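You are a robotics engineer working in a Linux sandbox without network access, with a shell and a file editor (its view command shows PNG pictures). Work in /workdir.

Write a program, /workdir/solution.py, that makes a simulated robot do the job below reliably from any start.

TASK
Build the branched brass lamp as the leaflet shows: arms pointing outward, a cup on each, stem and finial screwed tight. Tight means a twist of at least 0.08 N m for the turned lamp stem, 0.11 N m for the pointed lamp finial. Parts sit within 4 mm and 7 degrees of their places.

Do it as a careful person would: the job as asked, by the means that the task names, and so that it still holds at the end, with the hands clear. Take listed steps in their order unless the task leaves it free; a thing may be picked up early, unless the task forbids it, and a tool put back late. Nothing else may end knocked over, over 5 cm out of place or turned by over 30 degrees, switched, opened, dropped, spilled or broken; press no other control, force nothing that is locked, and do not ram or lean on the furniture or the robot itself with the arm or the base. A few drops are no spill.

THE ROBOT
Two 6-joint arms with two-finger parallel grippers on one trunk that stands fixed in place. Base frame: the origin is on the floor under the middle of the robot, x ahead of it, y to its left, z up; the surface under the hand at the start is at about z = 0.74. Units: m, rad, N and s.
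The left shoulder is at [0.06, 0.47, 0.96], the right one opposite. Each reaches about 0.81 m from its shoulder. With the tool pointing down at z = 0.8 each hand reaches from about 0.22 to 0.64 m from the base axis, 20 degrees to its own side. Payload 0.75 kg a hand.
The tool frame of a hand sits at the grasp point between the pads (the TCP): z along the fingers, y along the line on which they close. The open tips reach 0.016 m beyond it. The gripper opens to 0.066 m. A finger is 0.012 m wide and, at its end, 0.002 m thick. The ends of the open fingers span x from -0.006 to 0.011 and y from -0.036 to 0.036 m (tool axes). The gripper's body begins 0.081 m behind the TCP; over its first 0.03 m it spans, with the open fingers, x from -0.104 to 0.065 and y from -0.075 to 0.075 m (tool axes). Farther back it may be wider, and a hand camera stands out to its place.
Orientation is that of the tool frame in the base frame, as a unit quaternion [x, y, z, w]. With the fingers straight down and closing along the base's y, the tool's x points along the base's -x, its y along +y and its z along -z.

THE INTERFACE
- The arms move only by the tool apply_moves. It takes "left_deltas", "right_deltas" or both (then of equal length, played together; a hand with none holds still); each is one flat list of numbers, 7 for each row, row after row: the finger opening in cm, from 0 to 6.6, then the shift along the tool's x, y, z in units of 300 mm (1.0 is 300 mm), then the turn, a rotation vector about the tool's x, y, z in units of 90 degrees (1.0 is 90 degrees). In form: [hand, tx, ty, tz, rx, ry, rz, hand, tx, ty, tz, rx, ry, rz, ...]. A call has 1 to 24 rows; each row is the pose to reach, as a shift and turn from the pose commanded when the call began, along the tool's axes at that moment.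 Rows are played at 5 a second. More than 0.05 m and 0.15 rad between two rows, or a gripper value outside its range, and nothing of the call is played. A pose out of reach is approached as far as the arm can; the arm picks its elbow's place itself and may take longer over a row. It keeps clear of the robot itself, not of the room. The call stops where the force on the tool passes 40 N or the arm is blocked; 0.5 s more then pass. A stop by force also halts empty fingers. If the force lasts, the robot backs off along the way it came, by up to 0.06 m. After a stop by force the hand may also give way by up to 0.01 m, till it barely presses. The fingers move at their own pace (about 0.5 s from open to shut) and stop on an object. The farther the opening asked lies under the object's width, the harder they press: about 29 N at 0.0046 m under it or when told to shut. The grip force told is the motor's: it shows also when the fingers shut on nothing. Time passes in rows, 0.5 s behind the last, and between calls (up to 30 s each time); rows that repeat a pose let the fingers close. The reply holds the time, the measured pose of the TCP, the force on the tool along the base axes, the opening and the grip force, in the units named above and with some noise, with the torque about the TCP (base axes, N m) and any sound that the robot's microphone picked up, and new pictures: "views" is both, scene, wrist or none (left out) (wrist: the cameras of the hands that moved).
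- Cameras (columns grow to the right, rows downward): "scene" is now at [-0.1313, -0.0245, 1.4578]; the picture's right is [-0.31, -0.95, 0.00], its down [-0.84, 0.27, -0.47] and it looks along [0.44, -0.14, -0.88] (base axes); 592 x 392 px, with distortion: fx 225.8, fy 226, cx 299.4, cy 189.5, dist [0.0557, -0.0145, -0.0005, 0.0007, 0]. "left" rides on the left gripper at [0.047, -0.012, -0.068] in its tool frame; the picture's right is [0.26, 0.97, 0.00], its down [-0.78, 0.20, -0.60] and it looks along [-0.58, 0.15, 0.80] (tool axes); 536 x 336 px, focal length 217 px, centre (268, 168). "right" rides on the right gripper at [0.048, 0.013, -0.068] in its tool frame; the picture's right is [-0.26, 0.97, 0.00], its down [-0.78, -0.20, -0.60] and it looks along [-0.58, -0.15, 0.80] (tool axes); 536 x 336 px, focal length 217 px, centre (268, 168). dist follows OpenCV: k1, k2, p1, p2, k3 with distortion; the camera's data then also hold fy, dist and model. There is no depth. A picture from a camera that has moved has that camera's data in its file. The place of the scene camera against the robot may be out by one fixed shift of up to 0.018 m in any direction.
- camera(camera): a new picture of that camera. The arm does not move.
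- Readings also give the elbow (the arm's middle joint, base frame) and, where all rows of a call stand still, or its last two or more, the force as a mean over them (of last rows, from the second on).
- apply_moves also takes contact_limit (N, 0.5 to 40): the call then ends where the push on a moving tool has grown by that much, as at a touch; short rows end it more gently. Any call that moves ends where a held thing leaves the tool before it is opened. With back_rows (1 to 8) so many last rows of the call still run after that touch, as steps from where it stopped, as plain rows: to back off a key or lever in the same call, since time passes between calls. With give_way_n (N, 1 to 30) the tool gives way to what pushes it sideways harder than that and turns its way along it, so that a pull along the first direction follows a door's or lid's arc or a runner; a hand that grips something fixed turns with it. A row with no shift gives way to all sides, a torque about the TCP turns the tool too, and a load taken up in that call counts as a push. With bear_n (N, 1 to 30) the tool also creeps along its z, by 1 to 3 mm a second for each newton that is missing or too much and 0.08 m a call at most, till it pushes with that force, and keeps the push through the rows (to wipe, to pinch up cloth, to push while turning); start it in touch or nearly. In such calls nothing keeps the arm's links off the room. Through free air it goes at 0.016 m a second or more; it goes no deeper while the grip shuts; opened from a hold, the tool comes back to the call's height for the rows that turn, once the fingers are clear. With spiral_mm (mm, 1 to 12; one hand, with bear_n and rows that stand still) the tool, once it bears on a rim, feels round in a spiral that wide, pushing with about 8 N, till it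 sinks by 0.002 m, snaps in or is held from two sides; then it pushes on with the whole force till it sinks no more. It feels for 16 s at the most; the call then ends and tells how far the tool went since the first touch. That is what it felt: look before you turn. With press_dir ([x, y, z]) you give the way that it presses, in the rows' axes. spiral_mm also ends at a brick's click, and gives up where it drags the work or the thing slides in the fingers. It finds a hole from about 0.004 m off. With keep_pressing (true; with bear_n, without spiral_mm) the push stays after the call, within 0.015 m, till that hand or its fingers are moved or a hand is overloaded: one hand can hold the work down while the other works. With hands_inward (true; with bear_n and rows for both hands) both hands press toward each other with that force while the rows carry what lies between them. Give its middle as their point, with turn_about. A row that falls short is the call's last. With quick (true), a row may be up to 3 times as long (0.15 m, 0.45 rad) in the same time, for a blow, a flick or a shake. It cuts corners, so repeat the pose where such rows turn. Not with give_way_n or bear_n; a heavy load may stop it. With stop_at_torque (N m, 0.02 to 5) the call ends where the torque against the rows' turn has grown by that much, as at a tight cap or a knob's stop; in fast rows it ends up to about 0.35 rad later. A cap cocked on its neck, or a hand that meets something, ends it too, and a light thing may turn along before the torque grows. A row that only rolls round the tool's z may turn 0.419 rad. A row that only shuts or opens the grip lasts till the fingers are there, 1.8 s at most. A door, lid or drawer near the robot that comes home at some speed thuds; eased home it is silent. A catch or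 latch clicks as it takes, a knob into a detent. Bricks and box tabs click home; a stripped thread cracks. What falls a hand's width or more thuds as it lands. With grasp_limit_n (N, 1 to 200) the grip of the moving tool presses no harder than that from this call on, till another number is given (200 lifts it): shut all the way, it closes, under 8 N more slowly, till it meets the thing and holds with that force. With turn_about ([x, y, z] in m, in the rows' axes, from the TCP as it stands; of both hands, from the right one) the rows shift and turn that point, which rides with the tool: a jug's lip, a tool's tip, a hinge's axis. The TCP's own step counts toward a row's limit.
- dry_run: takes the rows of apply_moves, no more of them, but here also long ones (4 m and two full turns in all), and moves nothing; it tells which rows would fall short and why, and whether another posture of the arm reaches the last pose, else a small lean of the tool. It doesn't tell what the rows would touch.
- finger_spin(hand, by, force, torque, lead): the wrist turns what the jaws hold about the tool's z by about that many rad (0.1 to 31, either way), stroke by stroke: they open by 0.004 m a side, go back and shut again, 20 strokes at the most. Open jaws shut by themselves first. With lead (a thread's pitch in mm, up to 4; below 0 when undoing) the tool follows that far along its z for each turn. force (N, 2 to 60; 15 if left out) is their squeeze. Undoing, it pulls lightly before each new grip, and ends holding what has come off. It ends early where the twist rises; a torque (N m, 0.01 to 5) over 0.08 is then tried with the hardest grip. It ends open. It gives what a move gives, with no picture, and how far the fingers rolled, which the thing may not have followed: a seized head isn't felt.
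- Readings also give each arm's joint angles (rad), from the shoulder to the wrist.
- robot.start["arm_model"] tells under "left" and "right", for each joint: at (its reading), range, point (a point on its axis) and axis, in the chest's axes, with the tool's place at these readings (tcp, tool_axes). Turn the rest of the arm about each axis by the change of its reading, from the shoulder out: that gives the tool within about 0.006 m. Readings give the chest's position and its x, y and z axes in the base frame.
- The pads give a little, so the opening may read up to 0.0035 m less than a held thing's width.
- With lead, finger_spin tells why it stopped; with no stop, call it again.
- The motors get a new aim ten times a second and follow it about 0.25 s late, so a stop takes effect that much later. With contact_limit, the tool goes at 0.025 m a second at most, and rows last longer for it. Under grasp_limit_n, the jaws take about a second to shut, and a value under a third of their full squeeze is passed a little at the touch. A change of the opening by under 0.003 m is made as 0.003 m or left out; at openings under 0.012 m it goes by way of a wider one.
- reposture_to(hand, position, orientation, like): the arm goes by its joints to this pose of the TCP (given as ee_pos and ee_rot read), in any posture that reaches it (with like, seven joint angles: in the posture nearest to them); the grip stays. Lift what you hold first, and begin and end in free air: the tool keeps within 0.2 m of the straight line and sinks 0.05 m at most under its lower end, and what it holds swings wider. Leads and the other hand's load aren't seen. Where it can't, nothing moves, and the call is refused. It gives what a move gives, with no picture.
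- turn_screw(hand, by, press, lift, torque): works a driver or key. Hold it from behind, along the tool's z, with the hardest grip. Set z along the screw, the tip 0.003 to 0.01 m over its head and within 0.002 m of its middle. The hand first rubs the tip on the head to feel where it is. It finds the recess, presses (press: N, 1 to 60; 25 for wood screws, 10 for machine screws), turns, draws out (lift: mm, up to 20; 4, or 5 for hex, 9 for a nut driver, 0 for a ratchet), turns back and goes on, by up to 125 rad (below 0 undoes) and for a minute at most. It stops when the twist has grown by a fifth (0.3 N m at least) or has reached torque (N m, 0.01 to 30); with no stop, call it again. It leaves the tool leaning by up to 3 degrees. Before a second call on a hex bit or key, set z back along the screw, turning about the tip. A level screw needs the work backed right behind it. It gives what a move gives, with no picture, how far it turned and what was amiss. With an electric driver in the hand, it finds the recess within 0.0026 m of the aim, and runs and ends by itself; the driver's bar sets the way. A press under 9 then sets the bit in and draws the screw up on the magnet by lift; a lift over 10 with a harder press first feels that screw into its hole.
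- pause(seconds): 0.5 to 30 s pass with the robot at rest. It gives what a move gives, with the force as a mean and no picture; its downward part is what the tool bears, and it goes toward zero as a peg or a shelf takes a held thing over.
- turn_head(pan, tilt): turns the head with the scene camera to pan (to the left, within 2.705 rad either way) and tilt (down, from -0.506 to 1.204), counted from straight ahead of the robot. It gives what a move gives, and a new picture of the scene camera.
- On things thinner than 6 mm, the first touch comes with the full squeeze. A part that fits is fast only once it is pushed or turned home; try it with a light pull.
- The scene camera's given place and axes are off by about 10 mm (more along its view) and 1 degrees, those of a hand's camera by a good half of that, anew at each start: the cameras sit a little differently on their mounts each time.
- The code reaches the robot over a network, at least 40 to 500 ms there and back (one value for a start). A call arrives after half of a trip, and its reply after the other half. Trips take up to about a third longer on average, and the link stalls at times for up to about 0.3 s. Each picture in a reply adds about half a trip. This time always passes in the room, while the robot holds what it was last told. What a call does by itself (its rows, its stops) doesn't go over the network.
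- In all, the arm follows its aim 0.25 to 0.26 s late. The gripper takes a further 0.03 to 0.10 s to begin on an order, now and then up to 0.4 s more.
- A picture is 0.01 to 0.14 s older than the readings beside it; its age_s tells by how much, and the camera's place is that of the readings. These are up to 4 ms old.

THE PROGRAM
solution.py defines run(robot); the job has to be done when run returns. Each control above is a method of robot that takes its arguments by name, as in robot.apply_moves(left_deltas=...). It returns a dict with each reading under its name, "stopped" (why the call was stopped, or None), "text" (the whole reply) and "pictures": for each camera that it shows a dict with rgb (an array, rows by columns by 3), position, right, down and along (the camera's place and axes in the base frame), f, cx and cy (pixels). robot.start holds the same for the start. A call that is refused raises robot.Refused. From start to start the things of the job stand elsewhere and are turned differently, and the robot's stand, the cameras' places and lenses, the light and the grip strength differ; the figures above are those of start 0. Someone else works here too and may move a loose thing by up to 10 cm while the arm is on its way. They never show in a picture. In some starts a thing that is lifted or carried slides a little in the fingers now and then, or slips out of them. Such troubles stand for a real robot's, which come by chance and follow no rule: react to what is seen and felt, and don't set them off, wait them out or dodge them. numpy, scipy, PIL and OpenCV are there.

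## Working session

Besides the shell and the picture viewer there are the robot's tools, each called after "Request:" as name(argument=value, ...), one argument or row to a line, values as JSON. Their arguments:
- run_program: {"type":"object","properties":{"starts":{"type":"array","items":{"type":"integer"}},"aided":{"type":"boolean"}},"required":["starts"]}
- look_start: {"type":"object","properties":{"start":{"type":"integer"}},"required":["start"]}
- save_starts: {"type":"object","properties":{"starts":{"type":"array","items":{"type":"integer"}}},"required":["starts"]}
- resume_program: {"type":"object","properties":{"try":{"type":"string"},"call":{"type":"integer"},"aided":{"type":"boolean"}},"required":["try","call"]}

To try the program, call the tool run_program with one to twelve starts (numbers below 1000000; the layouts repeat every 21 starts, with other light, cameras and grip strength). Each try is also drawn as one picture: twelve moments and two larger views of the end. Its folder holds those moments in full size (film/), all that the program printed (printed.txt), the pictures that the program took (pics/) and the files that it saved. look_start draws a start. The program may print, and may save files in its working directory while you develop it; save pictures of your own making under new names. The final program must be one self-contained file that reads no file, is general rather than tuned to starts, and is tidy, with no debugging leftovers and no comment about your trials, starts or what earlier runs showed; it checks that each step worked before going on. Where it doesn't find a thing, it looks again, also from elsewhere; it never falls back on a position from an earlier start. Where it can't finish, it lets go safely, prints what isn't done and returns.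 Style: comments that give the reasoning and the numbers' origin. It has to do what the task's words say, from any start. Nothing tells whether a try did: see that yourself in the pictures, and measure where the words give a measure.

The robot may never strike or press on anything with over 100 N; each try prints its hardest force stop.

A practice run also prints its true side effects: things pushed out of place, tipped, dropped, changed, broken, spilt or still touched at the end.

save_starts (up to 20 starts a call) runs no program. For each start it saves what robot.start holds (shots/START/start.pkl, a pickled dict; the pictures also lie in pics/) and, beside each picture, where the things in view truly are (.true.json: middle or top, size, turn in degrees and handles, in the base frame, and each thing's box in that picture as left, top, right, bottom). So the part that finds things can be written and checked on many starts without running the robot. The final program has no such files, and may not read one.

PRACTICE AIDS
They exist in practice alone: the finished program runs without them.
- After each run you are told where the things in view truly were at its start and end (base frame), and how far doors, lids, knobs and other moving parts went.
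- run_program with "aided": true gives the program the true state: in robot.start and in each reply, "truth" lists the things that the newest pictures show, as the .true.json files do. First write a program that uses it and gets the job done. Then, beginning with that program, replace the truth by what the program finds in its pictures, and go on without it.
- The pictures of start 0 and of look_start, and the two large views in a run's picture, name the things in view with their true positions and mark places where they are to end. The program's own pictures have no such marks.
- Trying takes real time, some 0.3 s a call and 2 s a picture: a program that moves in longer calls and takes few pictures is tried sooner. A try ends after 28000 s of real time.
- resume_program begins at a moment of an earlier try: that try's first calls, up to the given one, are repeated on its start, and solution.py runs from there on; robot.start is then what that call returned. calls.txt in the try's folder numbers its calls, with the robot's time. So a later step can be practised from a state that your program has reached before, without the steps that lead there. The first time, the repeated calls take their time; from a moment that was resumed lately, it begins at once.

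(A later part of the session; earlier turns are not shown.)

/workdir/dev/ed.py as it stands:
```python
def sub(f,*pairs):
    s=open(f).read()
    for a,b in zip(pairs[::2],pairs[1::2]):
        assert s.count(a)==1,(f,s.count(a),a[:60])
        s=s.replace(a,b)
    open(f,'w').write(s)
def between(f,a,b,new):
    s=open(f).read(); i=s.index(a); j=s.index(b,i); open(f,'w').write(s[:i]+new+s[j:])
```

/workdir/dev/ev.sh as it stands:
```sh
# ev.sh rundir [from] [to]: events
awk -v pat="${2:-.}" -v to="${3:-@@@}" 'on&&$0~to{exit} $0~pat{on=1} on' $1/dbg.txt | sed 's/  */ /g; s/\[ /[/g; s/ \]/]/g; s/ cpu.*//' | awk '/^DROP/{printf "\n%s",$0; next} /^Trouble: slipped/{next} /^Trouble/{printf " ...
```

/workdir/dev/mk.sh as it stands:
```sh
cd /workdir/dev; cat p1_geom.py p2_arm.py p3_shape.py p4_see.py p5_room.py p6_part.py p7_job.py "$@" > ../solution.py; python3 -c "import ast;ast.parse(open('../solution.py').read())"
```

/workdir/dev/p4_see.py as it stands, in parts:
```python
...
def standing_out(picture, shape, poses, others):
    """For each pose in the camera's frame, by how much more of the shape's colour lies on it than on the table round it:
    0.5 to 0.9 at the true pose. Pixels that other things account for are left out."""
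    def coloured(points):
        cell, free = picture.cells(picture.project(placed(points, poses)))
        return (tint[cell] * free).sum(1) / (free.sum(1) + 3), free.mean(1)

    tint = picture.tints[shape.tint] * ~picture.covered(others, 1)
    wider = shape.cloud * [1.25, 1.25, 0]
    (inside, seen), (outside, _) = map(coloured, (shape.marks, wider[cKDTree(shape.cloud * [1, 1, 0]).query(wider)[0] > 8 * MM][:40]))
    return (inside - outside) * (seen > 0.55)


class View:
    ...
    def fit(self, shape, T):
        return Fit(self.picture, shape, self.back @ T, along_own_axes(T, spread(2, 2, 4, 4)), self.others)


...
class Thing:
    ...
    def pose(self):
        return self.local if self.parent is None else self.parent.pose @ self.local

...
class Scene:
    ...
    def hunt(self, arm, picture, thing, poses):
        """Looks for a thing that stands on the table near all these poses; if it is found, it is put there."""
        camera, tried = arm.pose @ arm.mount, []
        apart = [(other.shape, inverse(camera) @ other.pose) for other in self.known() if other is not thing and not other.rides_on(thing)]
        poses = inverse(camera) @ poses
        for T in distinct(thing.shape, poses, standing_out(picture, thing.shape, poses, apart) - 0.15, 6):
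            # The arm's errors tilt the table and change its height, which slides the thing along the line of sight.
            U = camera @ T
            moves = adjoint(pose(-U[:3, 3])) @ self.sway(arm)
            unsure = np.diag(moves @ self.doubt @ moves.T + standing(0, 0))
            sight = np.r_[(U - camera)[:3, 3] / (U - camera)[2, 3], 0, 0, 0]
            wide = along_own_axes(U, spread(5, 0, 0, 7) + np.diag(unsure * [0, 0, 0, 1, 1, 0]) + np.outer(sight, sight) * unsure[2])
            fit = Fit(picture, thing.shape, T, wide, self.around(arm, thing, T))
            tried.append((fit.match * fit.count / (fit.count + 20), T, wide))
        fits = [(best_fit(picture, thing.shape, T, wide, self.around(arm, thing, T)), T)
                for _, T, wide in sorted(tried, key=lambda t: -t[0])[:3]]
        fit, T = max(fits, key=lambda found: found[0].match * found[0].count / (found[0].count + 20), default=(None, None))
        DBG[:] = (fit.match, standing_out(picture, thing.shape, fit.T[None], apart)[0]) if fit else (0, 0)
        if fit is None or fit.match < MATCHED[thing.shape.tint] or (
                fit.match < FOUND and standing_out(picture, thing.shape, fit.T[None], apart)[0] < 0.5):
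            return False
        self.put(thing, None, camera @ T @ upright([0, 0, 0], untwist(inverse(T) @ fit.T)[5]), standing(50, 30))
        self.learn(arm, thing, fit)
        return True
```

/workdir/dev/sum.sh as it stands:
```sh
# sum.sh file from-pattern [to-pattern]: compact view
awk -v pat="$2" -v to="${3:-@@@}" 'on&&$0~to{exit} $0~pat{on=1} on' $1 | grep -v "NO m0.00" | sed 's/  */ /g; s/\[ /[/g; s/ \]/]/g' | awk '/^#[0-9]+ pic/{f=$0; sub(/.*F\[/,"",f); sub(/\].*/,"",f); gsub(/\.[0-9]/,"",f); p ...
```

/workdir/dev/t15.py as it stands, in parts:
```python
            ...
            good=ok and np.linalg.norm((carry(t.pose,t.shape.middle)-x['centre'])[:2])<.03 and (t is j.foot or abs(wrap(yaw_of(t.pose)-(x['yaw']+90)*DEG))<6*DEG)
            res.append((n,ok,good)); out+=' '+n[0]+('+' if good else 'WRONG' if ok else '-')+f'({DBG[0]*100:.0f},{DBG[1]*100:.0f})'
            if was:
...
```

```bash
cd /workdir/dev; python3 - <<'E'
from ed import *
sub('p4_see.py','''        DBG[:] = (fit.match, standing_out(picture, thing.shape, fit.T[None], apart)[0]) if fit else (0, 0)
''','','0.5 to 0.9 at the true pose.','0.6 to 0.9 at a tray\'s true pose.')
sub('t15.py',"+f'({DBG[0]*100:.0f},{DBG[1]*100:.0f})'","")
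E
for s in 21 22 29; do echo "--$s"; sh ev.sh ../runs/040_start$s | cut -c1-700; done; sh sum.sh ../runs/040_start22/dbg.txt "DROP arm 2" "#36[0-9] " | grep -v judged | cut -c1-140
```

```text
--21
 slide#26 {right cost6 grip0 1/0 S}
DROP stem at [254.1 31.5 855.2] screw#85 {left cost12 grip0 1/0 S} ( #143 apply_moves stopped in row 4 (left hand): the held thi)
DROP arm 1 at [484.6 254.6 872.6] search#149 {left cost621 grip[0. 0. -8.] 30/22 T tilt90} {left cost97 grip[64. 0. 18.] 45/41 T tilt16} {left cost20 grip0 16/0 S} {left cost7 grip0 1/0 S} ( #253 apply_moves heard: thud)
DROP arm 2 at [308.1 169.6 892.4] search#257 {left cost603 grip[0. 0. -8.] 30/37 T tilt90} {left cost114 grip35 26/57 S} {left cost11 grip0 1/0 S} ( #351 apply_moves stopped in row 1 (left hand): the held thi)
DROP arm 3 at [494.4 143.6 817.7] search#356 {left cost26 grip2 6/1 T tilt16} {left cost14 grip0 14/0 S} {left cost7 grip1 7/5 S} ( #432 apply_moves heard: thud)
DROP cup 1 at [361.5 224.5 903.8] search#436 {left cost55 grip7 36/29 S} {left cost18 grip3 10/13 S} !the cup 2 wasn't where it was expected search#506 {left cost197 grip[0. 0. 8.] 17/18 T tilt63} ( #520 apply_moves stopped in row 9 (left hand): the held thi) !the left arm was stopped: stopped in row 9 (left search#523 {left cost201 grip24 20/45 T tilt0} !the fingers closed to 0.0 mm on the cup 2 search#547 {left cost1 grip0 1/1 S} ( #574 apply_moves heard: thud)
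DROP cup 2 at [389.8 174.8 853.] search#578 {left cost297 grip31 45/45 T tilt90} {left cost128 grip8 55/29 S} {left cost24 grip0 21/2 S} !the cup 3 wasn't where it was expected search#648 {left cost46 grip7 34/29 S} ( #673 apply_moves heard: thud)
DROP cup 3 at [365.7 37. 942.4] search#677 {left cost56 grip19 22/45 T tilt0} {left cost3 grip0 1/2 S} {right cost14 grip9 1/0 S} ( #783 apply_moves heard: thud)
DROP dish at [377.5 -177.9 946.4] search#787 {right cost14 grip9 0/0 S} {right cost1 grip0 0/0 S} ( #854 apply_moves heard: thud)
DROP finial at [286.4 -11.4 941.9] search#858 {right cost327 grip[0. 0. 27.] 30/30 T tilt90} {right cost74 grip19 45/45 T tilt0} {right cost1 grip0 1/0 S} screw#932 review#1008
--22
 slide#27 slide#43 {right cost6 grip0 1/0 S}
DROP stem at [427.3 -200. 807.9] search#75 {right cost5 grip0 0/0 S} screw#117 {left cost12 grip0 1/0 S}
DROP arm 1 at [466.5 211.8 825.7] search#180 {left cost23 grip0 21/0 S} ( #197 apply_moves stopped in row 6 (left hand): the held thi) !the left arm was stopped: stopped in row 6 (left search#200 {left cost20 grip0 3/0 S} {left cost6 grip0 0/0 S} ( #265 apply_moves heard: thud)
DROP arm 2 at [245.2 41.4 900.6] search#269 NONE make_room#279 slide#279 NONE make_room#296 !no hand can take the arm 2 as it lies search#296 slide#307 NONE make_room#325 slide#325 {left cost661 grip[0. 0. -8.] 30/22 T tilt90} !the arm 2 wasn't where it was expected search#346 slide#358 NONE make_room#377 slide#377 NONE make_room#395 !no hand can take the arm 2 as it lies search#395 slide#407 NONE make_room#424 slide#424 NONE make_room#439 !no hand can take the arm 2 as it lies search#439 slide#451 NONE make_room#468 slide#468 NONE make_room#485 !no hand can take the arm 2 as it lies
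--29
 slide#28 slide#43 {right cost6 grip0 1/0 S} ( #73 apply_moves heard: thud)
DROP stem at [356.1 -59.2 855.2] search#77 {right cost73 grip19 46/45 T tilt0} {right cost5 grip0 0/0 S} screw#132 {left cost12 grip0 1/0 S} ( #190 apply_moves heard: thud)
DROP arm 1 at [485. 219.1 966.6] search#194 {left cost23 grip7 10/0 S} {left cost7 grip0 0/0 S}
DROP arm 2 at [512.6 212.1 822.2] search#270 {left cost23 grip2 5/1 T tilt16} {left cost11 grip0 14/0 S} {left cost10 grip0 0/0 S}
DROP arm 3 at [451.3 130.9 864.1] search#348 {left cost17 grip0 11/0 S} {left cost7 grip1 6/5 S} ( #411 apply_moves heard: thud)
DROP cup 1 at [382.2 229.1 936.2] search#415 {left cost295 grip31 44/45 T tilt90} {left cost54 grip7 48/29 S} {left cost3 grip0 2/2 S} ( #502 apply_moves heard: thud)
DROP cup 2 at [365.4 153.2 876.9] search#506 {left cost101 grip8 34/29 S} {left cost2 grip0 2/2 S}
DROP cup 3 at [454.1 155.8 800.8] search#568 {left cost40 grip7 33/29 S} {right cost14 grip9 1/0 S} ( #621 apply_moves heard: thud)
DROP dish at [430.9 -193.8 948.5] search#625 {right cost28 grip9 22/0 S} {right cost1 grip0 0/0 S}
DROP finial at [599.3 -298.7 795.8] search#698 {right cost268 grip35 1/6 T tilt90} {right cost71 grip19 47/45 T tilt0} {right cost3 grip0 3/0 S} screw#762 slide#843 review#861

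DROP arm 2 at [245.2 41.4 900.6]
== #266 recover cpu51
Trouble: slipped
== #269 search arm 2 cpu51
#271 pic83 F-2, 4, 0 | foot ok m0.91 err[-8.9 0.8 0.6] tilt 0 yaw1
#273 pic84 F5, -7, -1 | foot ok m0.87 err[-8.9 0.8 0.6] tilt 0 yaw1
#275 pic85 F4, -6, 0 | foot ok m0.87 err[-8.7 0.7 0.6] tilt 0 yaw1
== #275 confirm arm 2 cpu57
#277 pic86 F-4, 8, -2 | arm 2 ok m0.88 err[-7.4 1.7 3.9] tilt 99
#279 pic87 F-0, -1, 3 | arm 2 ok m0.79 err[-7.8 1.3 2.] tilt 99
== #279 pick arm 2 cpu57
 plan none of 0
== #279 make_room arm 2 cpu60
== #279 slide foot cpu60
#281 pic88 F-4, 8, -2 | foot ok m0.85 err[-7.5 1.5 0.6] tilt 0 yaw1
#285 pic89 F0, -2, 2 | foot ok m0.80 err[-7.7 1.6 0.6] tilt 0 yaw1
== #294 find foot cpu62
#296 pic90 F2, -5, -0 | foot ok m0.87 err[-9.3 2. 0.5] tilt 0 yaw-0
 plan none of 2
== #296 make_room arm 2 cpu64
== #296 recover cpu64
Trouble: no hand can take the arm 2 as it lies
== #296 search arm 2 cpu64
#299 pic91 F-4, 7, -2 | foot ok m0.88 err[-8.8 1.2 0.5] tilt 0 yaw-0
#301 pic92 F1, -1, 3 | foot ok m0.93 err[-8.5 1.1 0.5] tilt 0 yaw-0
#303 pic93 F2, -6, 0 | foot ok m0.86 err[-8.4 0.9 0.5] tilt 0 yaw-0
== #303 confirm arm 2 cpu70
#305 pic94 F0, -0, 2 | arm 2 ok m0.87 err[-8.8 1. 0.7] tilt 83
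#307 pic95 F3, -6, -0 | arm 2 ok m0.86 err[-8.6 0.9 0.6] tilt 83
== #307 slide foot cpu70
#309 pic96 F0, -1, 1 | foot ok m0.85 err[-8.1 0.9 0.5] tilt 0 yaw0
#314 pic97 F-0, 1, 1 | foot ok m0.82 err[-8.4 1.6 0.5] tilt 0 yaw0
== #323 find foot cpu71
#325 pic98 F2, -7, -0 | foot ok m0.91 err[-8.1 2.2 0.4] tilt 0 yaw-2
== #325 pick arm 2 cpu71
 plan none of 0
== #325 make_room arm 2 cpu74
== #325 slide foot cpu74
#328 pic99 F-0, 1, 3 | foot ok m0.88 err[-8.6 0.9 0.4] tilt 0 yaw-0
#330 pic100 F-1, 0, 1 | foot ok m0.84 err[-8.6 0.6 0.4] tilt 0 yaw0
== #339 find foot cpu76
#341 pic101 F1, 3, -1 | foot NO m0.70
 plan 3 -> left cost661 grip[0. 0. -8.] open19 lean 30/22 to table [428.1 297.4 753.] tilt90 cpu4.1
#344 pic102 F-3, 4, 1 | arm 2 NO m0.19
== #346 recover cpu84
Trouble: the arm 2 wasn't where it was expected
== #346 search arm 2 cpu84
#349 pic103 F0, -1, -3 | foot ok m0.87 err[-8. 0.4 0.5] tilt 0 yaw0
#351 pic104 F3, -7, -1 | foot ok m0.91 err[-8.1 0.2 0.5] tilt 0 yaw0
#353 pic105 F2, -6, -0 | foot ok m0.90 err[-8. -0.1 0.5] tilt 0 yaw1
== #353 confirm arm 2 cpu90
#356 pic106 F-2, -6, 0 | arm 2 ok m0.80 err[-8.7 2.2 0.6] tilt 83
#358 pic107 F-4, -6, -2 | arm 2 ok m0.80 err[-8.7 2. 0.4] tilt 83
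== #358 slide foot cpu90
```

```bash
cd /workdir/dev; sh mk.sh dbg.py; df -h /workdir | tail -1; du -sh /workdir/runs
```

```text
/dev/vda        252G  8.1G   74G  10% /
6.2G	/workdir/runs
```

Request:
run_program(
  starts=[26,30,31,32,33,34,35,36,37,38,39,40],
  aided=true,
)

```text
start 26: the program ran to its end; ended at 1492 s after 650 calls; force stops 0; side effects: none; picture: runs/041_start26/film.png
truly, at the start (base frame, m): brass lamp foot middle [0.449, -0.22, 0.783], turned -69.0 degrees; curved lamp arm middle [0.535, 0.05, 0.773], turned -10.0 degrees; small lamp cup middle [0.438, 0.075, 0.76], turned -100.0 degrees; curved lamp arm middle [0.525, -0.004, 0.773], turned -10.0 degrees; small lamp cup middle [0.427, 0.014, 0.76], turned -100.0 degrees; curved lamp arm middle [0.515, -0.058, 0.773], turned -10.0 degrees; small lamp cup middle [0.416, -0.046, 0.76], turned -100.0 degrees; five-spout lamp dish middle [0.442, -0.467, 0.756], turned -66.0 degrees; turned lamp stem middle [0.517, -0.389, 0.795], turned -66.0 degrees; pointed lamp finial middle [0.55, -0.462, 0.772], turned -66.0 degrees; lamp arm tray middle [0.486, 0.003, 0.753], turned -100.0 degrees; lamp stem tray middle [0.481, -0.449, 0.748], turned -66.0 degrees
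truly, at the end (base frame, m): brass lamp foot middle [0.276, -0.094, 0.783], turned -80.0 degrees; curved lamp arm middle [0.256, -0.149, 0.821], turned -110.0 degrees; small lamp cup middle [0.246, -0.176, 0.849], turned -79.0 degrees; curved lamp arm middle [0.238, -0.049, 0.821], turned 130.0 degrees; small lamp cup middle [0.219, -0.027, 0.849], turned -110.0 degrees; curved lamp arm middle [0.334, -0.084, 0.821], turned 10.0 degrees; small lamp cup middle [0.362, -0.078, 0.849], turned -57.0 degrees; five-spout lamp dish middle [0.169, 0.016, 0.751], turned -13.0 degrees; turned lamp stem middle [0.276, -0.094, 0.866], turned -9.0 degrees; pointed lamp finial middle [0.549, -0.462, 0.772], turned -66.0 degrees; lamp stem tray middle [0.48, -0.45, 0.748], turned -66.0 degrees; lamp arm tray middle [0.463, 0.151, 0.753], turned -88.0 degrees; rosewood cloth box middle [0.517, 0.615, 0.768], turned -90.0 degrees
#423 Trouble: the foot can't be found
#439 Trouble: the foot can't be found
#455 Trouble: the foot can't be found
#471 Trouble: the foot can't be found
#473 Trouble: the right arm was stopped: stopped in row 8 (right hand): the held thing left the tool; the commanded pose is now the mea
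#510 Trouble: no hand can take the dish as it lies
#557 Trouble: no hand can take the dish as it lies
#603 Trouble: no hand can take the dish as it lies
#649 Given up, because no hand can take the dish as it lies.
#650 Not fitted: dish, finial

start 30: the program ran to its end; ended at 1138 s after 517 calls; force stops 0; side effects: none; picture: runs/041_start30/film.png
truly, at the start (base frame, m): brass lamp foot middle [0.504, -0.013, 0.783], turned -110.0 degrees; curved lamp arm middle [0.559, 0.273, 0.773], turned 9.0 degrees; small lamp cup middle [0.459, 0.264, 0.76], turned -81.0 degrees; curved lamp arm middle [0.567, 0.219, 0.773], turned 9.0 degrees; small lamp cup middle [0.469, 0.203, 0.76], turned -81.0 degrees; curved lamp arm middle [0.576, 0.165, 0.773], turned 9.0 degrees; small lamp cup middle [0.479, 0.142, 0.76], turned -81.0 degrees; five-spout lamp dish middle [0.492, -0.255, 0.756], turned -90.0 degrees; turned lamp stem middle [0.592, -0.214, 0.795], turned -90.0 degrees; pointed lamp finial middle [0.592, -0.294, 0.772], turned -90.0 degrees; lamp stem tray middle [0.534, -0.255, 0.748], turned -90.0 degrees; lamp arm tray middle [0.529, 0.213, 0.753], turned -81.0 degrees
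truly, at the end (base frame, m): brass lamp foot middle [0.286, 0.004, 0.783], turned -95.0 degrees; curved lamp arm middle [0.253, -0.044, 0.821], turned -125.0 degrees; small lamp cup middle [0.236, -0.068, 0.849], turned -125.0 degrees; curved lamp arm middle [0.262, 0.057, 0.821], turned 115.0 degrees; small lamp cup middle [0.25, 0.083, 0.849], turned -112.0 degrees; curved lamp arm middle [0.345, -0.002, 0.821], turned -5.0 degrees; small lamp cup middle [0.374, -0.005, 0.849], turned -91.0 degrees; five-spout lamp dish middle [0.287, 0.005, 0.894], turned -53.0 degrees; turned lamp stem middle [0.286, 0.004, 0.866], turned -53.0 degrees; pointed lamp finial middle [0.286, 0.004, 0.932], turned -44.0 degrees; lamp stem tray middle [0.533, -0.255, 0.748], turned -90.0 degrees; lamp arm tray middle [0.529, 0.213, 0.753], turned -80.0 degrees
#280 Trouble: the left arm was stopped: stopped in row 6 (left hand): the held thing left the tool; the commanded pose is now the measu
#517 The lamp is built.

start 31: the program ran to its end; ended at 1335 s after 535 calls; force stops 0; side effects: none; picture: runs/041_start31/film.png
truly, at the start (base frame, m): brass lamp foot middle [0.498, -0.126, 0.783], turned -120.0 degrees; curved lamp arm middle [0.572, 0.164, 0.773], turned -4.0 degrees; small lamp cup middle [0.473, 0.178, 0.76], turned -94.0 degrees; curved lamp arm middle [0.568, 0.109, 0.773], turned -4.0 degrees; small lamp cup middle [0.469, 0.116, 0.76], turned -94.0 degrees; curved lamp arm middle [0.565, 0.055, 0.773], turned -4.0 degrees; small lamp cup middle [0.465, 0.055, 0.76], turned -94.0 degrees; five-spout lamp dish middle [0.494, -0.365, 0.756], turned -95.0 degrees; turned lamp stem middle [0.597, -0.333, 0.795], turned -95.0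 degrees; pointed lamp finial middle [0.59, -0.413, 0.772], turned -95.0 degrees; lamp arm tray middle [0.529, 0.112, 0.753], turned -94.0 degrees
truly, at the end (base frame, m): brass lamp foot middle [0.281, 0.011, 0.783], turned -81.0 degrees; curved lamp arm middle [0.26, -0.043, 0.821], turned -111.0 degrees; small lamp cup middle [0.249, -0.071, 0.849], turned -24.0 degrees; curved lamp arm middle [0.244, 0.057, 0.821], turned 129.0 degrees; small lamp cup middle [0.226, 0.08, 0.849], turned -104.0 degrees; curved lamp arm middle [0.338, 0.02, 0.821], turned 9.0 degrees; small lamp cup middle [0.368, 0.025, 0.849], turned -109.0 degrees; five-spout lamp dish middle [0.281, 0.012, 0.894], turned -53.0 degrees; turned lamp stem middle [0.281, 0.011, 0.866], turned -46.0 degrees; pointed lamp finial middle [0.281, 0.011, 0.932], turned -38.0 degrees; lamp stem tray middle [0.534, -0.368, 0.748], turned -95.0 degrees; lamp arm tray middle [0.524, 0.125, 0.753], turned -94.0 degrees
#535 The lamp is built.

start 32: the program ran to its end; ended at 1179 s after 529 calls; force stops 0; side effects: none; picture: runs/041_start32/film.png
truly, at the start (base frame, m): brass lamp foot middle [0.511, -0.047, 0.783], turned -74.0 degrees; curved lamp arm middle [0.576, 0.227, 0.773], turned -3.0 degrees; small lamp cup middle [0.477, 0.238, 0.76], turned -93.0 degrees; curved lamp arm middle [0.574, 0.172, 0.773], turned -3.0 degrees; small lamp cup middle [0.474, 0.176, 0.76], turned -93.0 degrees; curved lamp arm middle [0.571, 0.117, 0.773], turned -3.0 degrees; small lamp cup middle [0.472, 0.115, 0.76], turned -93.0 degrees; five-spout lamp dish middle [0.498, -0.296, 0.756], turned -97.0 degrees; turned lamp stem middle [0.603, -0.269, 0.795], turned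 -97.0 degrees; pointed lamp finial middle [0.593, -0.348, 0.772], turned -97.0 degrees; lamp arm tray middle [0.534, 0.173, 0.753], turned -93.0 degrees; lamp stem tray middle [0.54, -0.302, 0.748], turned -97.0 degrees
truly, at the end (base frame, m): brass lamp foot middle [0.297, 0.014, 0.783], turned -81.0 degrees; curved lamp arm middle [0.276, -0.041, 0.821], turned -111.0 degrees; small lamp cup middle [0.265, -0.068, 0.849], turned -93.0 degrees; curved lamp arm middle [0.26, 0.059, 0.821], turned 129.0 degrees; small lamp cup middle [0.241, 0.082, 0.849], turned -106.0 degrees; curved lamp arm middle [0.354, 0.023, 0.821], turned 9.0 degrees; small lamp cup middle [0.383, 0.028, 0.849], turned -105.0 degrees; five-spout lamp dish middle [0.297, 0.015, 0.894], turned -41.0 degrees; turned lamp stem middle [0.297, 0.014, 0.866], turned -51.0 degrees; pointed lamp finial middle [0.297, 0.014, 0.932], turned -59.0 degrees; lamp stem tray middle [0.538, -0.302, 0.748], turned -97.0 degrees; lamp arm tray middle [0.532, 0.185, 0.753], turned -92.0 degrees
#529 The lamp is built.

start 33: the program ran to its end; ended at 1084 s after 501 calls; force stops 0; side effects: none; picture: runs/041_start33/film.png
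truly, at the start (base frame, m): brass lamp foot middle [0.507, -0.033, 0.783], turned -82.0 degrees; curved lamp arm middle [0.562, 0.286, 0.773], turned 8.0 degrees; small lamp cup middle [0.463, 0.279, 0.76], turned -82.0 degrees; curved lamp arm middle [0.57, 0.232, 0.773], turned 8.0 degrees; small lamp cup middle [0.471, 0.218, 0.76], turned -82.0 degrees; curved lamp arm middle [0.577, 0.177, 0.773], turned 8.0 degrees; small lamp cup middle [0.48, 0.157, 0.76], turned -82.0 degrees; five-spout lamp dish middle [0.493, -0.22, 0.756], turned -91.0 degrees; turned lamp stem middle [0.594, -0.182, 0.795], turned -91.0 degrees; pointed lamp finial middle [0.593, -0.262, 0.772], turned -91.0 degrees; lamp arm tray middle [0.531, 0.226, 0.753], turned -82.0 degrees; lamp stem tray middle [0.535, -0.221, 0.748], turned -91.0 degrees
truly, at the end (base frame, m): brass lamp foot middle [0.283, 0.011, 0.783], turned -82.0 degrees; curved lamp arm middle [0.261, -0.043, 0.821], turned -112.0 degrees; small lamp cup middle [0.25, -0.07, 0.849], turned -75.0 degrees; curved lamp arm middle [0.247, 0.057, 0.821], turned 128.0 degrees; small lamp cup middle [0.229, 0.081, 0.849], turned -116.0 degrees; curved lamp arm middle [0.341, 0.02, 0.821], turned 8.0 degrees; small lamp cup middle [0.37, 0.024, 0.849], turned -102.0 degrees; five-spout lamp dish middle [0.284, 0.012, 0.894], turned -55.0 degrees; turned lamp stem middle [0.283, 0.011, 0.866], turned -58.0 degrees; pointed lamp finial middle [0.283, 0.011, 0.932], turned -46.0 degrees; lamp arm tray middle [0.53, 0.227, 0.753], turned -82.0 degrees; lamp stem tray middle [0.533, -0.222, 0.748], turned -91.0 degrees
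#501 The lamp is built.

start 34: the program ran to its end; ended at 1275 s after 535 calls; force stops 0; side effects: none; picture: runs/041_start34/film.png
truly, at the start (base frame, m): brass lamp foot middle [0.531, -0.155, 0.783], turned -82.0 degrees; curved lamp arm middle [0.581, 0.1, 0.773], turned -7.0 degrees; small lamp cup middle [0.484, 0.12, 0.76], turned -97.0 degrees; curved lamp arm middle [0.574, 0.046, 0.773], turned -7.0 degrees; small lamp cup middle [0.476, 0.059, 0.76], turned -97.0 degrees; curved lamp arm middle [0.567, -0.009, 0.773], turned -7.0 degrees; small lamp cup middle [0.468, -0.003, 0.76], turned -97.0 degrees; five-spout lamp dish middle [0.493, -0.407, 0.756], turned -90.0 degrees; turned lamp stem middle [0.593, -0.367, 0.795], turned -90.0 degrees; pointed lamp finial middle [0.593, -0.447, 0.772], turned -90.0 degrees; rosewood cloth box middle [0.567, 0.665, 0.768], turned -90.0 degrees; lamp stem tray middle [0.535, -0.407, 0.748], turned -90.0 degrees
truly, at the end (base frame, m): brass lamp foot middle [0.288, 0.013, 0.783], turned -83.0 degrees; curved lamp arm middle [0.265, -0.041, 0.821], turned -113.0 degrees; small lamp cup middle [0.254, -0.068, 0.849], turned -109.0 degrees; curved lamp arm middle [0.253, 0.059, 0.821], turned 127.0 degrees; small lamp cup middle [0.236, 0.083, 0.849], turned -116.0 degrees; small lamp cup middle [0.375, 0.024, 0.849], turned -96.0 degrees; five-spout lamp dish middle [0.289, 0.013, 0.894], turned -28.0 degrees; turned lamp stem middle [0.288, 0.013, 0.866], turned -44.0 degrees; pointed lamp finial middle [0.288, 0.013, 0.932], turned -37.0 degrees; lamp stem tray middle [0.533, -0.407, 0.748], turned -90.0 degrees
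#535 The lamp is built.

start 35: the program ran to its end; ended at 1222 s after 510 calls; force stops 0; side effects: none; picture: runs/041_start35/film.png
truly, at the start (base frame, m): brass lamp foot middle [0.525, -0.008, 0.783], turned -85.0 degrees; curved lamp arm middle [0.568, 0.275, 0.773], turned 3.0 degrees; small lamp cup middle [0.468, 0.276, 0.76], turned -87.0 degrees; curved lamp arm middle [0.571, 0.22, 0.773], turned 3.0 degrees; small lamp cup middle [0.472, 0.215, 0.76], turned -87.0 degrees; curved lamp arm middle [0.574, 0.165, 0.773], turned 3.0 degrees; small lamp cup middle [0.475, 0.153, 0.76], turned -87.0 degrees; five-spout lamp dish middle [0.499, -0.238, 0.756], turned -96.0 degrees; turned lamp stem middle [0.602, -0.209, 0.795], turned -96.0 degrees; pointed lamp finial middle [0.594, -0.288, 0.772], turned -96.0 degrees; lamp stem tray middle [0.541, -0.243, 0.748], turned -96.0 degrees; lamp arm tray middle [0.532, 0.218, 0.753], turned -87.0 degrees
truly, at the end (base frame, m): brass lamp foot middle [0.293, 0.008, 0.783], turned -83.0 degrees; curved lamp arm middle [0.27, -0.046, 0.821], turned -113.0 degrees; small lamp cup middle [0.259, -0.073, 0.849], turned -112.0 degrees; curved lamp arm middle [0.258, 0.054, 0.821], turned 127.0 degrees; small lamp cup middle [0.24, 0.078, 0.849], turned -116.0 degrees; curved lamp arm middle [0.351, 0.015, 0.821], turned 7.0 degrees; small lamp cup middle [0.38, 0.019, 0.849], turned -92.0 degrees; five-spout lamp dish middle [0.293, 0.008, 0.894], turned -39.0 degrees; turned lamp stem middle [0.293, 0.008, 0.866], turned -64.0 degrees; pointed lamp finial middle [0.293, 0.008, 0.932], turned -60.0 degrees; lamp stem tray middle [0.539, -0.243, 0.748], turned -96.0 degrees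; lamp arm tray middle [0.53, 0.219, 0.753], turned -86.0 degrees
#510 The lamp is built.

start 36: the program ran to its end; ended at 1070 s after 507 calls; force stops 0; side effects: none; picture: runs/041_start36/film.png
truly, at the start (base frame, m): brass lamp foot middle [0.5, -0.031, 0.783], turned -70.0 degrees; curved lamp arm middle [0.574, 0.275, 0.773], turned 0.0 degrees; small lamp cup middle [0.475, 0.282, 0.76], turned -90.0 degrees; curved lamp arm middle [0.574, 0.22, 0.773], turned 0.0 degrees; small lamp cup middle [0.475, 0.22, 0.76], turned -90.0 degrees; curved lamp arm middle [0.574, 0.165, 0.773], turned 0.0 degrees; small lamp cup middle [0.475, 0.158, 0.76], turned -90.0 degrees; five-spout lamp dish middle [0.499, -0.251, 0.756], turned -84.0 degrees; turned lamp stem middle [0.595, -0.201, 0.795], turned -84.0 degrees; pointed lamp finial middle [0.603, -0.281, 0.772], turned -84.0 degrees; lamp stem tray middle [0.541, -0.247, 0.748], turned -84.0 degrees; lamp arm tray middle [0.535, 0.22, 0.753], turned -90.0 degrees
truly, at the end (base frame, m): brass lamp foot middle [0.291, 0.015, 0.783], turned -82.0 degrees; curved lamp arm middle [0.27, -0.039, 0.821], turned -112.0 degrees; small lamp cup middle [0.259, -0.067, 0.849], turned -40.0 degrees; curved lamp arm middle [0.255, 0.061, 0.821], turned 128.0 degrees; small lamp cup middle [0.237, 0.084, 0.849], turned -116.0 degrees; curved lamp arm middle [0.349, 0.023, 0.821], turned 8.0 degrees; small lamp cup middle [0.378, 0.028, 0.849], turned -103.0 degrees; five-spout lamp dish middle [0.291, 0.016, 0.894], turned -37.0 degrees; turned lamp stem middle [0.291, 0.015, 0.866], turned -49.0 degrees; pointed lamp finial middle [0.291, 0.015, 0.932], turned -79.0 degrees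; lamp stem tray middle [0.539, -0.247, 0.748], turned -84.0 degrees; lamp arm tray middle [0.534, 0.22, 0.753], turned -90.0 degrees
#507 The lamp is built.

start 37: the program ran to its end; ended at 1392 s after 536 calls; force stops 0; side effects: none; picture: runs/041_start37/film.png
truly, at the start (base frame, m): brass lamp foot middle [0.455, -0.148, 0.783], turned -88.0 degrees; curved lamp arm middle [0.519, 0.098, 0.773], turned 2.0 degrees; small lamp cup middle [0.42, 0.101, 0.76], turned -88.0 degrees; curved lamp arm middle [0.521, 0.043, 0.773], turned 2.0 degrees; small lamp cup middle [0.422, 0.039, 0.76], turned -88.0 degrees; curved lamp arm middle [0.523, -0.012, 0.773], turned 2.0 degrees; small lamp cup middle [0.424, -0.022, 0.76], turned -88.0 degrees; five-spout lamp dish middle [0.454, -0.372, 0.756], turned -96.0 degrees; turned lamp stem middle [0.558, -0.343, 0.795], turned -96.0 degrees; pointed lamp finial middle [0.549, -0.423, 0.772], turned -96.0 degrees; lamp stem tray middle [0.496, -0.377, 0.748], turned -96.0 degrees; lamp arm tray middle [0.482, 0.041, 0.753], turned -88.0 degrees; branched lamp leaflet middle [0.756, -0.183, 0.873], turned -83.0 degrees
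truly, at the end (base frame, m): brass lamp foot middle [0.29, 0.009, 0.783], turned -84.0 degrees; curved lamp arm middle [0.266, -0.044, 0.821], turned -114.0 degrees; small lamp cup middle [0.254, -0.071, 0.849], turned 22.0 degrees; curved lamp arm middle [0.255, 0.056, 0.821], turned 126.0 degrees; small lamp cup middle [0.238, 0.079, 0.849], turned -103.0 degrees; curved lamp arm middle [0.348, 0.015, 0.821], turned 6.0 degrees; small lamp cup middle [0.377, 0.018, 0.849], turned -74.0 degrees; five-spout lamp dish middle [0.29, 0.009, 0.894], turned -48.0 degrees; turned lamp stem middle [0.29, 0.009, 0.866], turned -41.0 degrees; pointed lamp finial middle [0.29, 0.009, 0.932], turned -43.0 degrees; lamp stem tray middle [0.492, -0.377, 0.748], turned -96.0 degrees; rosewood cloth box middle [0.517, 0.665, 0.768], turned -90.0 degrees
#536 The lamp is built.

start 38: the program ran to its end; ended at 1151 s after 506 calls; force stops 0; side effects: none; picture: runs/041_start38/film.png
truly, at the start (base frame, m): brass lamp foot middle [0.462, -0.018, 0.783], turned -100.0 degrees; curved lamp arm middle [0.524, 0.275, 0.773], turned 0.0 degrees; small lamp cup middle [0.425, 0.282, 0.76], turned -90.0 degrees; curved lamp arm middle [0.524, 0.22, 0.773], turned 0.0 degrees; small lamp cup middle [0.425, 0.22, 0.76], turned -90.0 degrees; curved lamp arm middle [0.524, 0.165, 0.773], turned 0.0 degrees; small lamp cup middle [0.425, 0.159, 0.76], turned -90.0 degrees; five-spout lamp dish middle [0.444, -0.268, 0.756], turned -90.0 degrees; turned lamp stem middle [0.543, -0.227, 0.795], turned -90.0 degrees; pointed lamp finial middle [0.544, -0.307, 0.772], turned -90.0 degrees; lamp arm tray middle [0.485, 0.22, 0.753], turned -90.0 degrees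; lamp stem tray middle [0.486, -0.267, 0.748], turned -90.0 degrees; branched lamp leaflet middle [0.718, 0.004, 0.873], turned -89.0 degrees
truly, at the end (base frame, m): brass lamp foot middle [0.29, 0.011, 0.783], turned -91.0 degrees; curved lamp arm middle [0.26, -0.039, 0.821], turned -121.0 degrees; small lamp cup middle [0.245, -0.064, 0.849], turned -122.0 degrees; curved lamp arm middle [0.261, 0.062, 0.821], turned 119.0 degrees; small lamp cup middle [0.247, 0.088, 0.849], turned -117.0 degrees; curved lamp arm middle [0.348, 0.01, 0.821], turned -1.0 degrees; small lamp cup middle [0.377, 0.01, 0.849], turned -108.0 degrees; five-spout lamp dish middle [0.29, 0.012, 0.894], turned -40.0 degrees; turned lamp stem middle [0.29, 0.011, 0.866], turned -76.0 degrees; pointed lamp finial middle [0.29, 0.011, 0.932], turned -35.0 degrees; lamp stem tray middle [0.484, -0.268, 0.748], turned -90.0 degrees; lamp arm tray middle [0.484, 0.221, 0.753], turned -90.0 degrees
#506 The lamp is built.

start 39: the program ran to its end; ended at 1297 s after 537 calls; force stops 0; side effects: none; picture: runs/041_start39/film.png
truly, at the start (base frame, m): brass lamp foot middle [0.505, -0.17, 0.783], turned -69.0 degrees; curved lamp arm middle [0.568, 0.125, 0.773], turned 6.0 degrees; small lamp cup middle [0.468, 0.121, 0.76], turned -84.0 degrees; curved lamp arm middle [0.574, 0.071, 0.773], turned 6.0 degrees; small lamp cup middle [0.475, 0.059, 0.76], turned -84.0 degrees; curved lamp arm middle [0.58, 0.016, 0.773], turned 6.0 degrees; small lamp cup middle [0.482, -0.002, 0.76], turned -84.0 degrees; five-spout lamp dish middle [0.502, -0.385, 0.756], turned -85.0 degrees; turned lamp stem middle [0.598, -0.337, 0.795], turned -85.0 degrees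; pointed lamp finial middle [0.605, -0.417, 0.772], turned -85.0 degrees; lamp stem tray middle [0.543, -0.382, 0.748], turned -85.0 degrees; lamp arm tray middle [0.535, 0.066, 0.753], turned -84.0 degrees; branched lamp leaflet middle [0.8, -0.162, 0.873], turned -94.0 degrees
truly, at the end (base frame, m): brass lamp foot middle [0.285, 0.009, 0.783], turned -80.0 degrees; curved lamp arm middle [0.264, -0.046, 0.821], turned -110.0 degrees; small lamp cup middle [0.254, -0.074, 0.849], turned -108.0 degrees; curved lamp arm middle [0.247, 0.053, 0.821], turned 130.0 degrees; small lamp cup middle [0.229, 0.076, 0.849], turned -113.0 degrees; small lamp cup middle [0.371, 0.023, 0.849], turned -96.0 degrees; five-spout lamp dish middle [0.285, 0.009, 0.894], turned -38.0 degrees; turned lamp stem middle [0.285, 0.009, 0.866], turned -49.0 degrees; pointed lamp finial middle [0.285, 0.009, 0.932], turned -25.0 degrees; lamp stem tray middle [0.542, -0.382, 0.748], turned -85.0 degrees
#537 The lamp is built.

start 40: the program ran to its end; ended at 1344 s after 607 calls; force stops 0; side effects: none; picture: runs/041_start40/film.png
truly, at the start (base frame, m): brass lamp foot middle [0.447, -0.146, 0.783], turned -108.0 degrees; curved lamp arm middle [0.524, 0.125, 0.773], turned 0.0 degrees; small lamp cup middle [0.425, 0.132, 0.76], turned -90.0 degrees; curved lamp arm middle [0.524, 0.07, 0.773], turned 0.0 degrees; small lamp cup middle [0.425, 0.07, 0.76], turned -90.0 degrees; curved lamp arm middle [0.524, 0.015, 0.773], turned 0.0 degrees; small lamp cup middle [0.425, 0.009, 0.76], turned -90.0 degrees; five-spout lamp dish middle [0.451, -0.389, 0.756], turned -81.0 degrees; turned lamp stem middle [0.544, -0.334, 0.795], turned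 -81.0 degrees; pointed lamp finial middle [0.556, -0.413, 0.772], turned -81.0 degrees; lamp arm tray middle [0.485, 0.07, 0.753], turned -90.0 degrees; lamp stem tray middle [0.493, -0.382, 0.748], turned -81.0 degrees
truly, at the end (base frame, m): brass lamp foot middle [0.292, 0.01, 0.783], turned -67.0 degrees; curved lamp arm middle [0.285, -0.048, 0.821], turned -97.0 degrees; small lamp cup middle [0.281, -0.077, 0.849], turned -120.0 degrees; curved lamp arm middle [0.246, 0.045, 0.821], turned 143.0 degrees; small lamp cup middle [0.222, 0.063, 0.849], turned -111.0 degrees; curved lamp arm middle [0.346, 0.033, 0.821], turned 23.0 degrees; small lamp cup middle [0.373, 0.045, 0.849], turned -36.0 degrees; five-spout lamp dish middle [0.292, 0.01, 0.894], turned -35.0 degrees; turned lamp stem middle [0.292, 0.01, 0.866], turned -36.0 degrees; pointed lamp finial middle [0.292, 0.01, 0.932], turned -18.0 degrees; lamp stem tray middle [0.491, -0.382, 0.748], turned -81.0 degrees; rosewood cloth box middle [0.517, 0.665, 0.768], turned -90.0 degrees; lamp arm tray middle [0.492, 0.084, 0.753], turned -90.0 degrees
#607 The lamp is built.
```

```bash
cd /workdir/dev; awk '/pick dish/{on=1} on' ../runs/041_start26/dbg.txt | grep -v "NO m0.00" | cut -c1-150 | head -42; grep -n "pic[0-9]* r " ../runs/041_start26/dbg.txt | cut -c1-80 | sed -n '8,30p'
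```

```text
== #397 pick dish cpu74
   plan 18 -> right cost14 grip9 open34 lean 1/0 to seat [289.9   9.5 882.7] tilt0 cpu0.1
#400 pic144 r t909 at[ 444.3 -469.7  819.4] w66.0 F[-4.3, 0.2, 0.9] 
     check stem tray ok m0.67 n410 d[-1.3  0.1 -2.   0.1 -0.   0.1] err[ 7.6 -0.9 -2.2] tilt 0
     check dish ok m0.92 n378 d[ 0.1 -0.8  0.9 -0.  -0.7  0.6] err[ 4.8 -1.8  1.1] tilt 0
#404 pic145 r t922 at[ 447.4 -468.6  771.4] w34.1 F[2.1, 0.2, 3.1] 
     check stem tray ok m0.52 n308 d[-0.4  0.4  0.2  0.1 -0.3  0. ] err[ 7.3 -0.9 -2.2] tilt 0
     check dish ok m0.93 n436 d[ 0.3  0.  -1.1  0.1 -0.   0.1] err[ 3.9 -1.7  0.4] tilt 0
#407 pic146 r t926 at[ 449.6 -468.9  801. ] w20.5 F[0.4, 0.3, -6.2] 
     check dish ok m0.95 n374 d[-0.1 -0.3 -0.1 -0.2  0.1 -0. ] err[ 4.5 -2.1 -0.4] tilt 0
== #407 deliver dish cpu77
   plan 1 -> right cost0 grip9 open34 lean 0/0 to seat [289.7   9.3 882.8] tilt0 cpu0.0
== #407 insert dish cpu77
#410 pic147 r t934 at[232.7  35.8 959.7] w20.5 F[-3.1, -10.0, -3.7] 
     check dish ok m0.94 n368 d[ 0.3 -0.1 -2.3 -0.4 -1.2 -1.4] err[ 4.8 -4.   1.2] tilt 3
== #410 find foot cpu77
#412 pic148 r t937 at[199.3 -35.6 970.1] w20.5 F[2.6, 8.8, -0.4] 
#414 pic149 r t940 at[ 246.4 -101.1 1000.1] w20.5 F[3.2, 4.9, -1.0] 
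#416 pic150 r t946 at[ 142.1   -2.  1057.4] w20.5 F[0.0, -7.7, -4.3] 
#419 pic151 r t954 at[324.4 -86.3 967.9] w20.5 F[-3.4, -4.1, -2.2] 
#421 pic152 r t961 at[202.7 -40.2 973.6] w20.5 F[2.4, 6.6, -0.6] 
#423 pic153 r t964 at[ 230.3 -139.3 1081.1] w20.5 F[0.2, 1.1, -3.9] 
== #423 recover cpu79
Trouble: the foot can't be found
== #424 deliver dish cpu79
   plan 1 -> right cost1 grip9 open34 lean 11/1 to seat [289.7   9.3 882.8] tilt0 cpu0.0
== #424 insert dish cpu79
#426 pic154 r t968 at[232.3  36.7 973. ] w20.5 F[-3.2, -10.3, -3.3] 
     check dish ok m0.94 n368 d[ 0.   0.  -0.1  0.1 -0.  -0.5] err[ 4.4 -3.3  1.4] tilt 1
== #426 find foot cpu79
#428 pic155 r t971 at[202.1 -36.3 972.4] w20.5 F[2.6, 8.9, -0.4] 
#430 pic156 r t975 at[ 247.2 -100.4  999.6] w20.5 F[3.2, 6.6, -0.2] 
#432 pic157 r t980 at[ 139.1   -1.  1059.4] w20.5 F[-0.6, -8.9, -5.1] 
#435 pic158 r t989 at[324.2 -89.7 971.5] w20.5 F[0.1, 0.6, 1.8] 
#437 pic159 r t995 at[200.1 -38.5 972.6] w20.5 F[2.6, 8.3, -0.6] 
#439 pic160 r t999 at[ 232.9 -138.8 1079. ] w20.5 F[0.5, 1.2, -3.7] 
== #439 recover cpu80
Trouble: the foot can't be found
== #440 deliver dish cpu80
   plan 1 -> right cost1 grip9 open34 lean 10/1 to seat [289.7   9.3 882.8] tilt0 cpu0.0
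== #440 insert dish cpu80
#442 pic161 r t1003 at[229.1  36.2 977.1] w20.5 F[-3.9, -10.3, -4.3] 
49:#50 pic16 r t113 at[ 454.5 -219.   834.7] w66.0 F[-0.3, 0.1, 3.1] 
52:#62 pic17 r t140 at[194.8 -38.6 968.1] w66.0 F[2.2, 7.6, 0.2] 
56:#64 pic18 r t148 at[ 518.6 -386.4  834.3] w66.0 F[-1.1, -1.5, 1.6] 
59:#67 pic19 r t157 at[ 520.9 -387.7  785. ] w66.0 F[0.6, 0.9, 2.1] 
62:#70 pic20 r t162 at[ 519.7 -387.6  807.2] w24.0 F[0.4, 0.8, -6.7] 
67:#72 pic21 r t168 at[221.7  33.  886.1] w24.0 F[-2.8, -8.1, -1.9] 
70:#74 pic22 r t170 at[289.3   8.  875.5] w24.0 F[1.1, 1.8, 0.0] 
73:#77 pic23 r t179 at[285.9   8.2 867.9] w24.0 F[-0.4, -0.4, 0.5] 
77:#79 pic24 r t182 at[286.9   8.2 866.4] w24.0 F[0.8, -0.1, 0.3] 
80:#81 pic25 r t184 at[286.7   7.9 863.4] w24.0 F[0.1, 2.2, 0.8] 
83:#83 pic26 r t187 at[286.7   8.  863.5] w24.0 F[0.1, 0.6, 0.4] 
86:#85 pic27 r t190 at[286.8   8.1 861. ] w24.0 F[-0.1, -0.2, 1.0] 
89:#87 pic28 r t193 at[286.5   7.8 858.8] w24.0 F[1.2, 2.1, -0.2] 
93:#89 pic29 r t197 at[286.3   7.6 857.4] w24.0 F[1.7, 1.4, 4.6] 
96:#91 pic30 r t201 at[286.4   7.8 857.3] w24.0 F[-0.5, -0.9, 12.4] 
99:#94 pic31 r t206 at[288.1   8.8 903.2] w66.0 F[1.7, 2.9, -3.6] 
103:#98 pic32 r t217 at[286.5  10.6 860.6] w66.0 F[0.2, -0.2, 2.5] 
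106:#103 pic33 r t230 at[287.4   9.1 854.5] w66.0 F[-2.1, -6.6, -0.9] 
109:#106 pic34 r t238 at[287.6  10.6 858.5] w66.0 F[0.6, 1.6, 2.0] 
112:#111 pic35 r t253 at[287.1   9.4 853.7] w65.8 F[-2.3, -5.2, 0.2] 
115:#114 pic36 r t262 at[287.5  10.6 857.2] w65.8 F[-0.2, -0.3, 1.9] 
118:#119 pic37 r t275 at[287.4   9.4 854.4] w65.8 F[-2.5, -3.6, 1.8] 
121:#121 pic38 r t280 at[287.3  10.6 856.1] w65.8 F[-0.6, -2.1, 1.5] 
```

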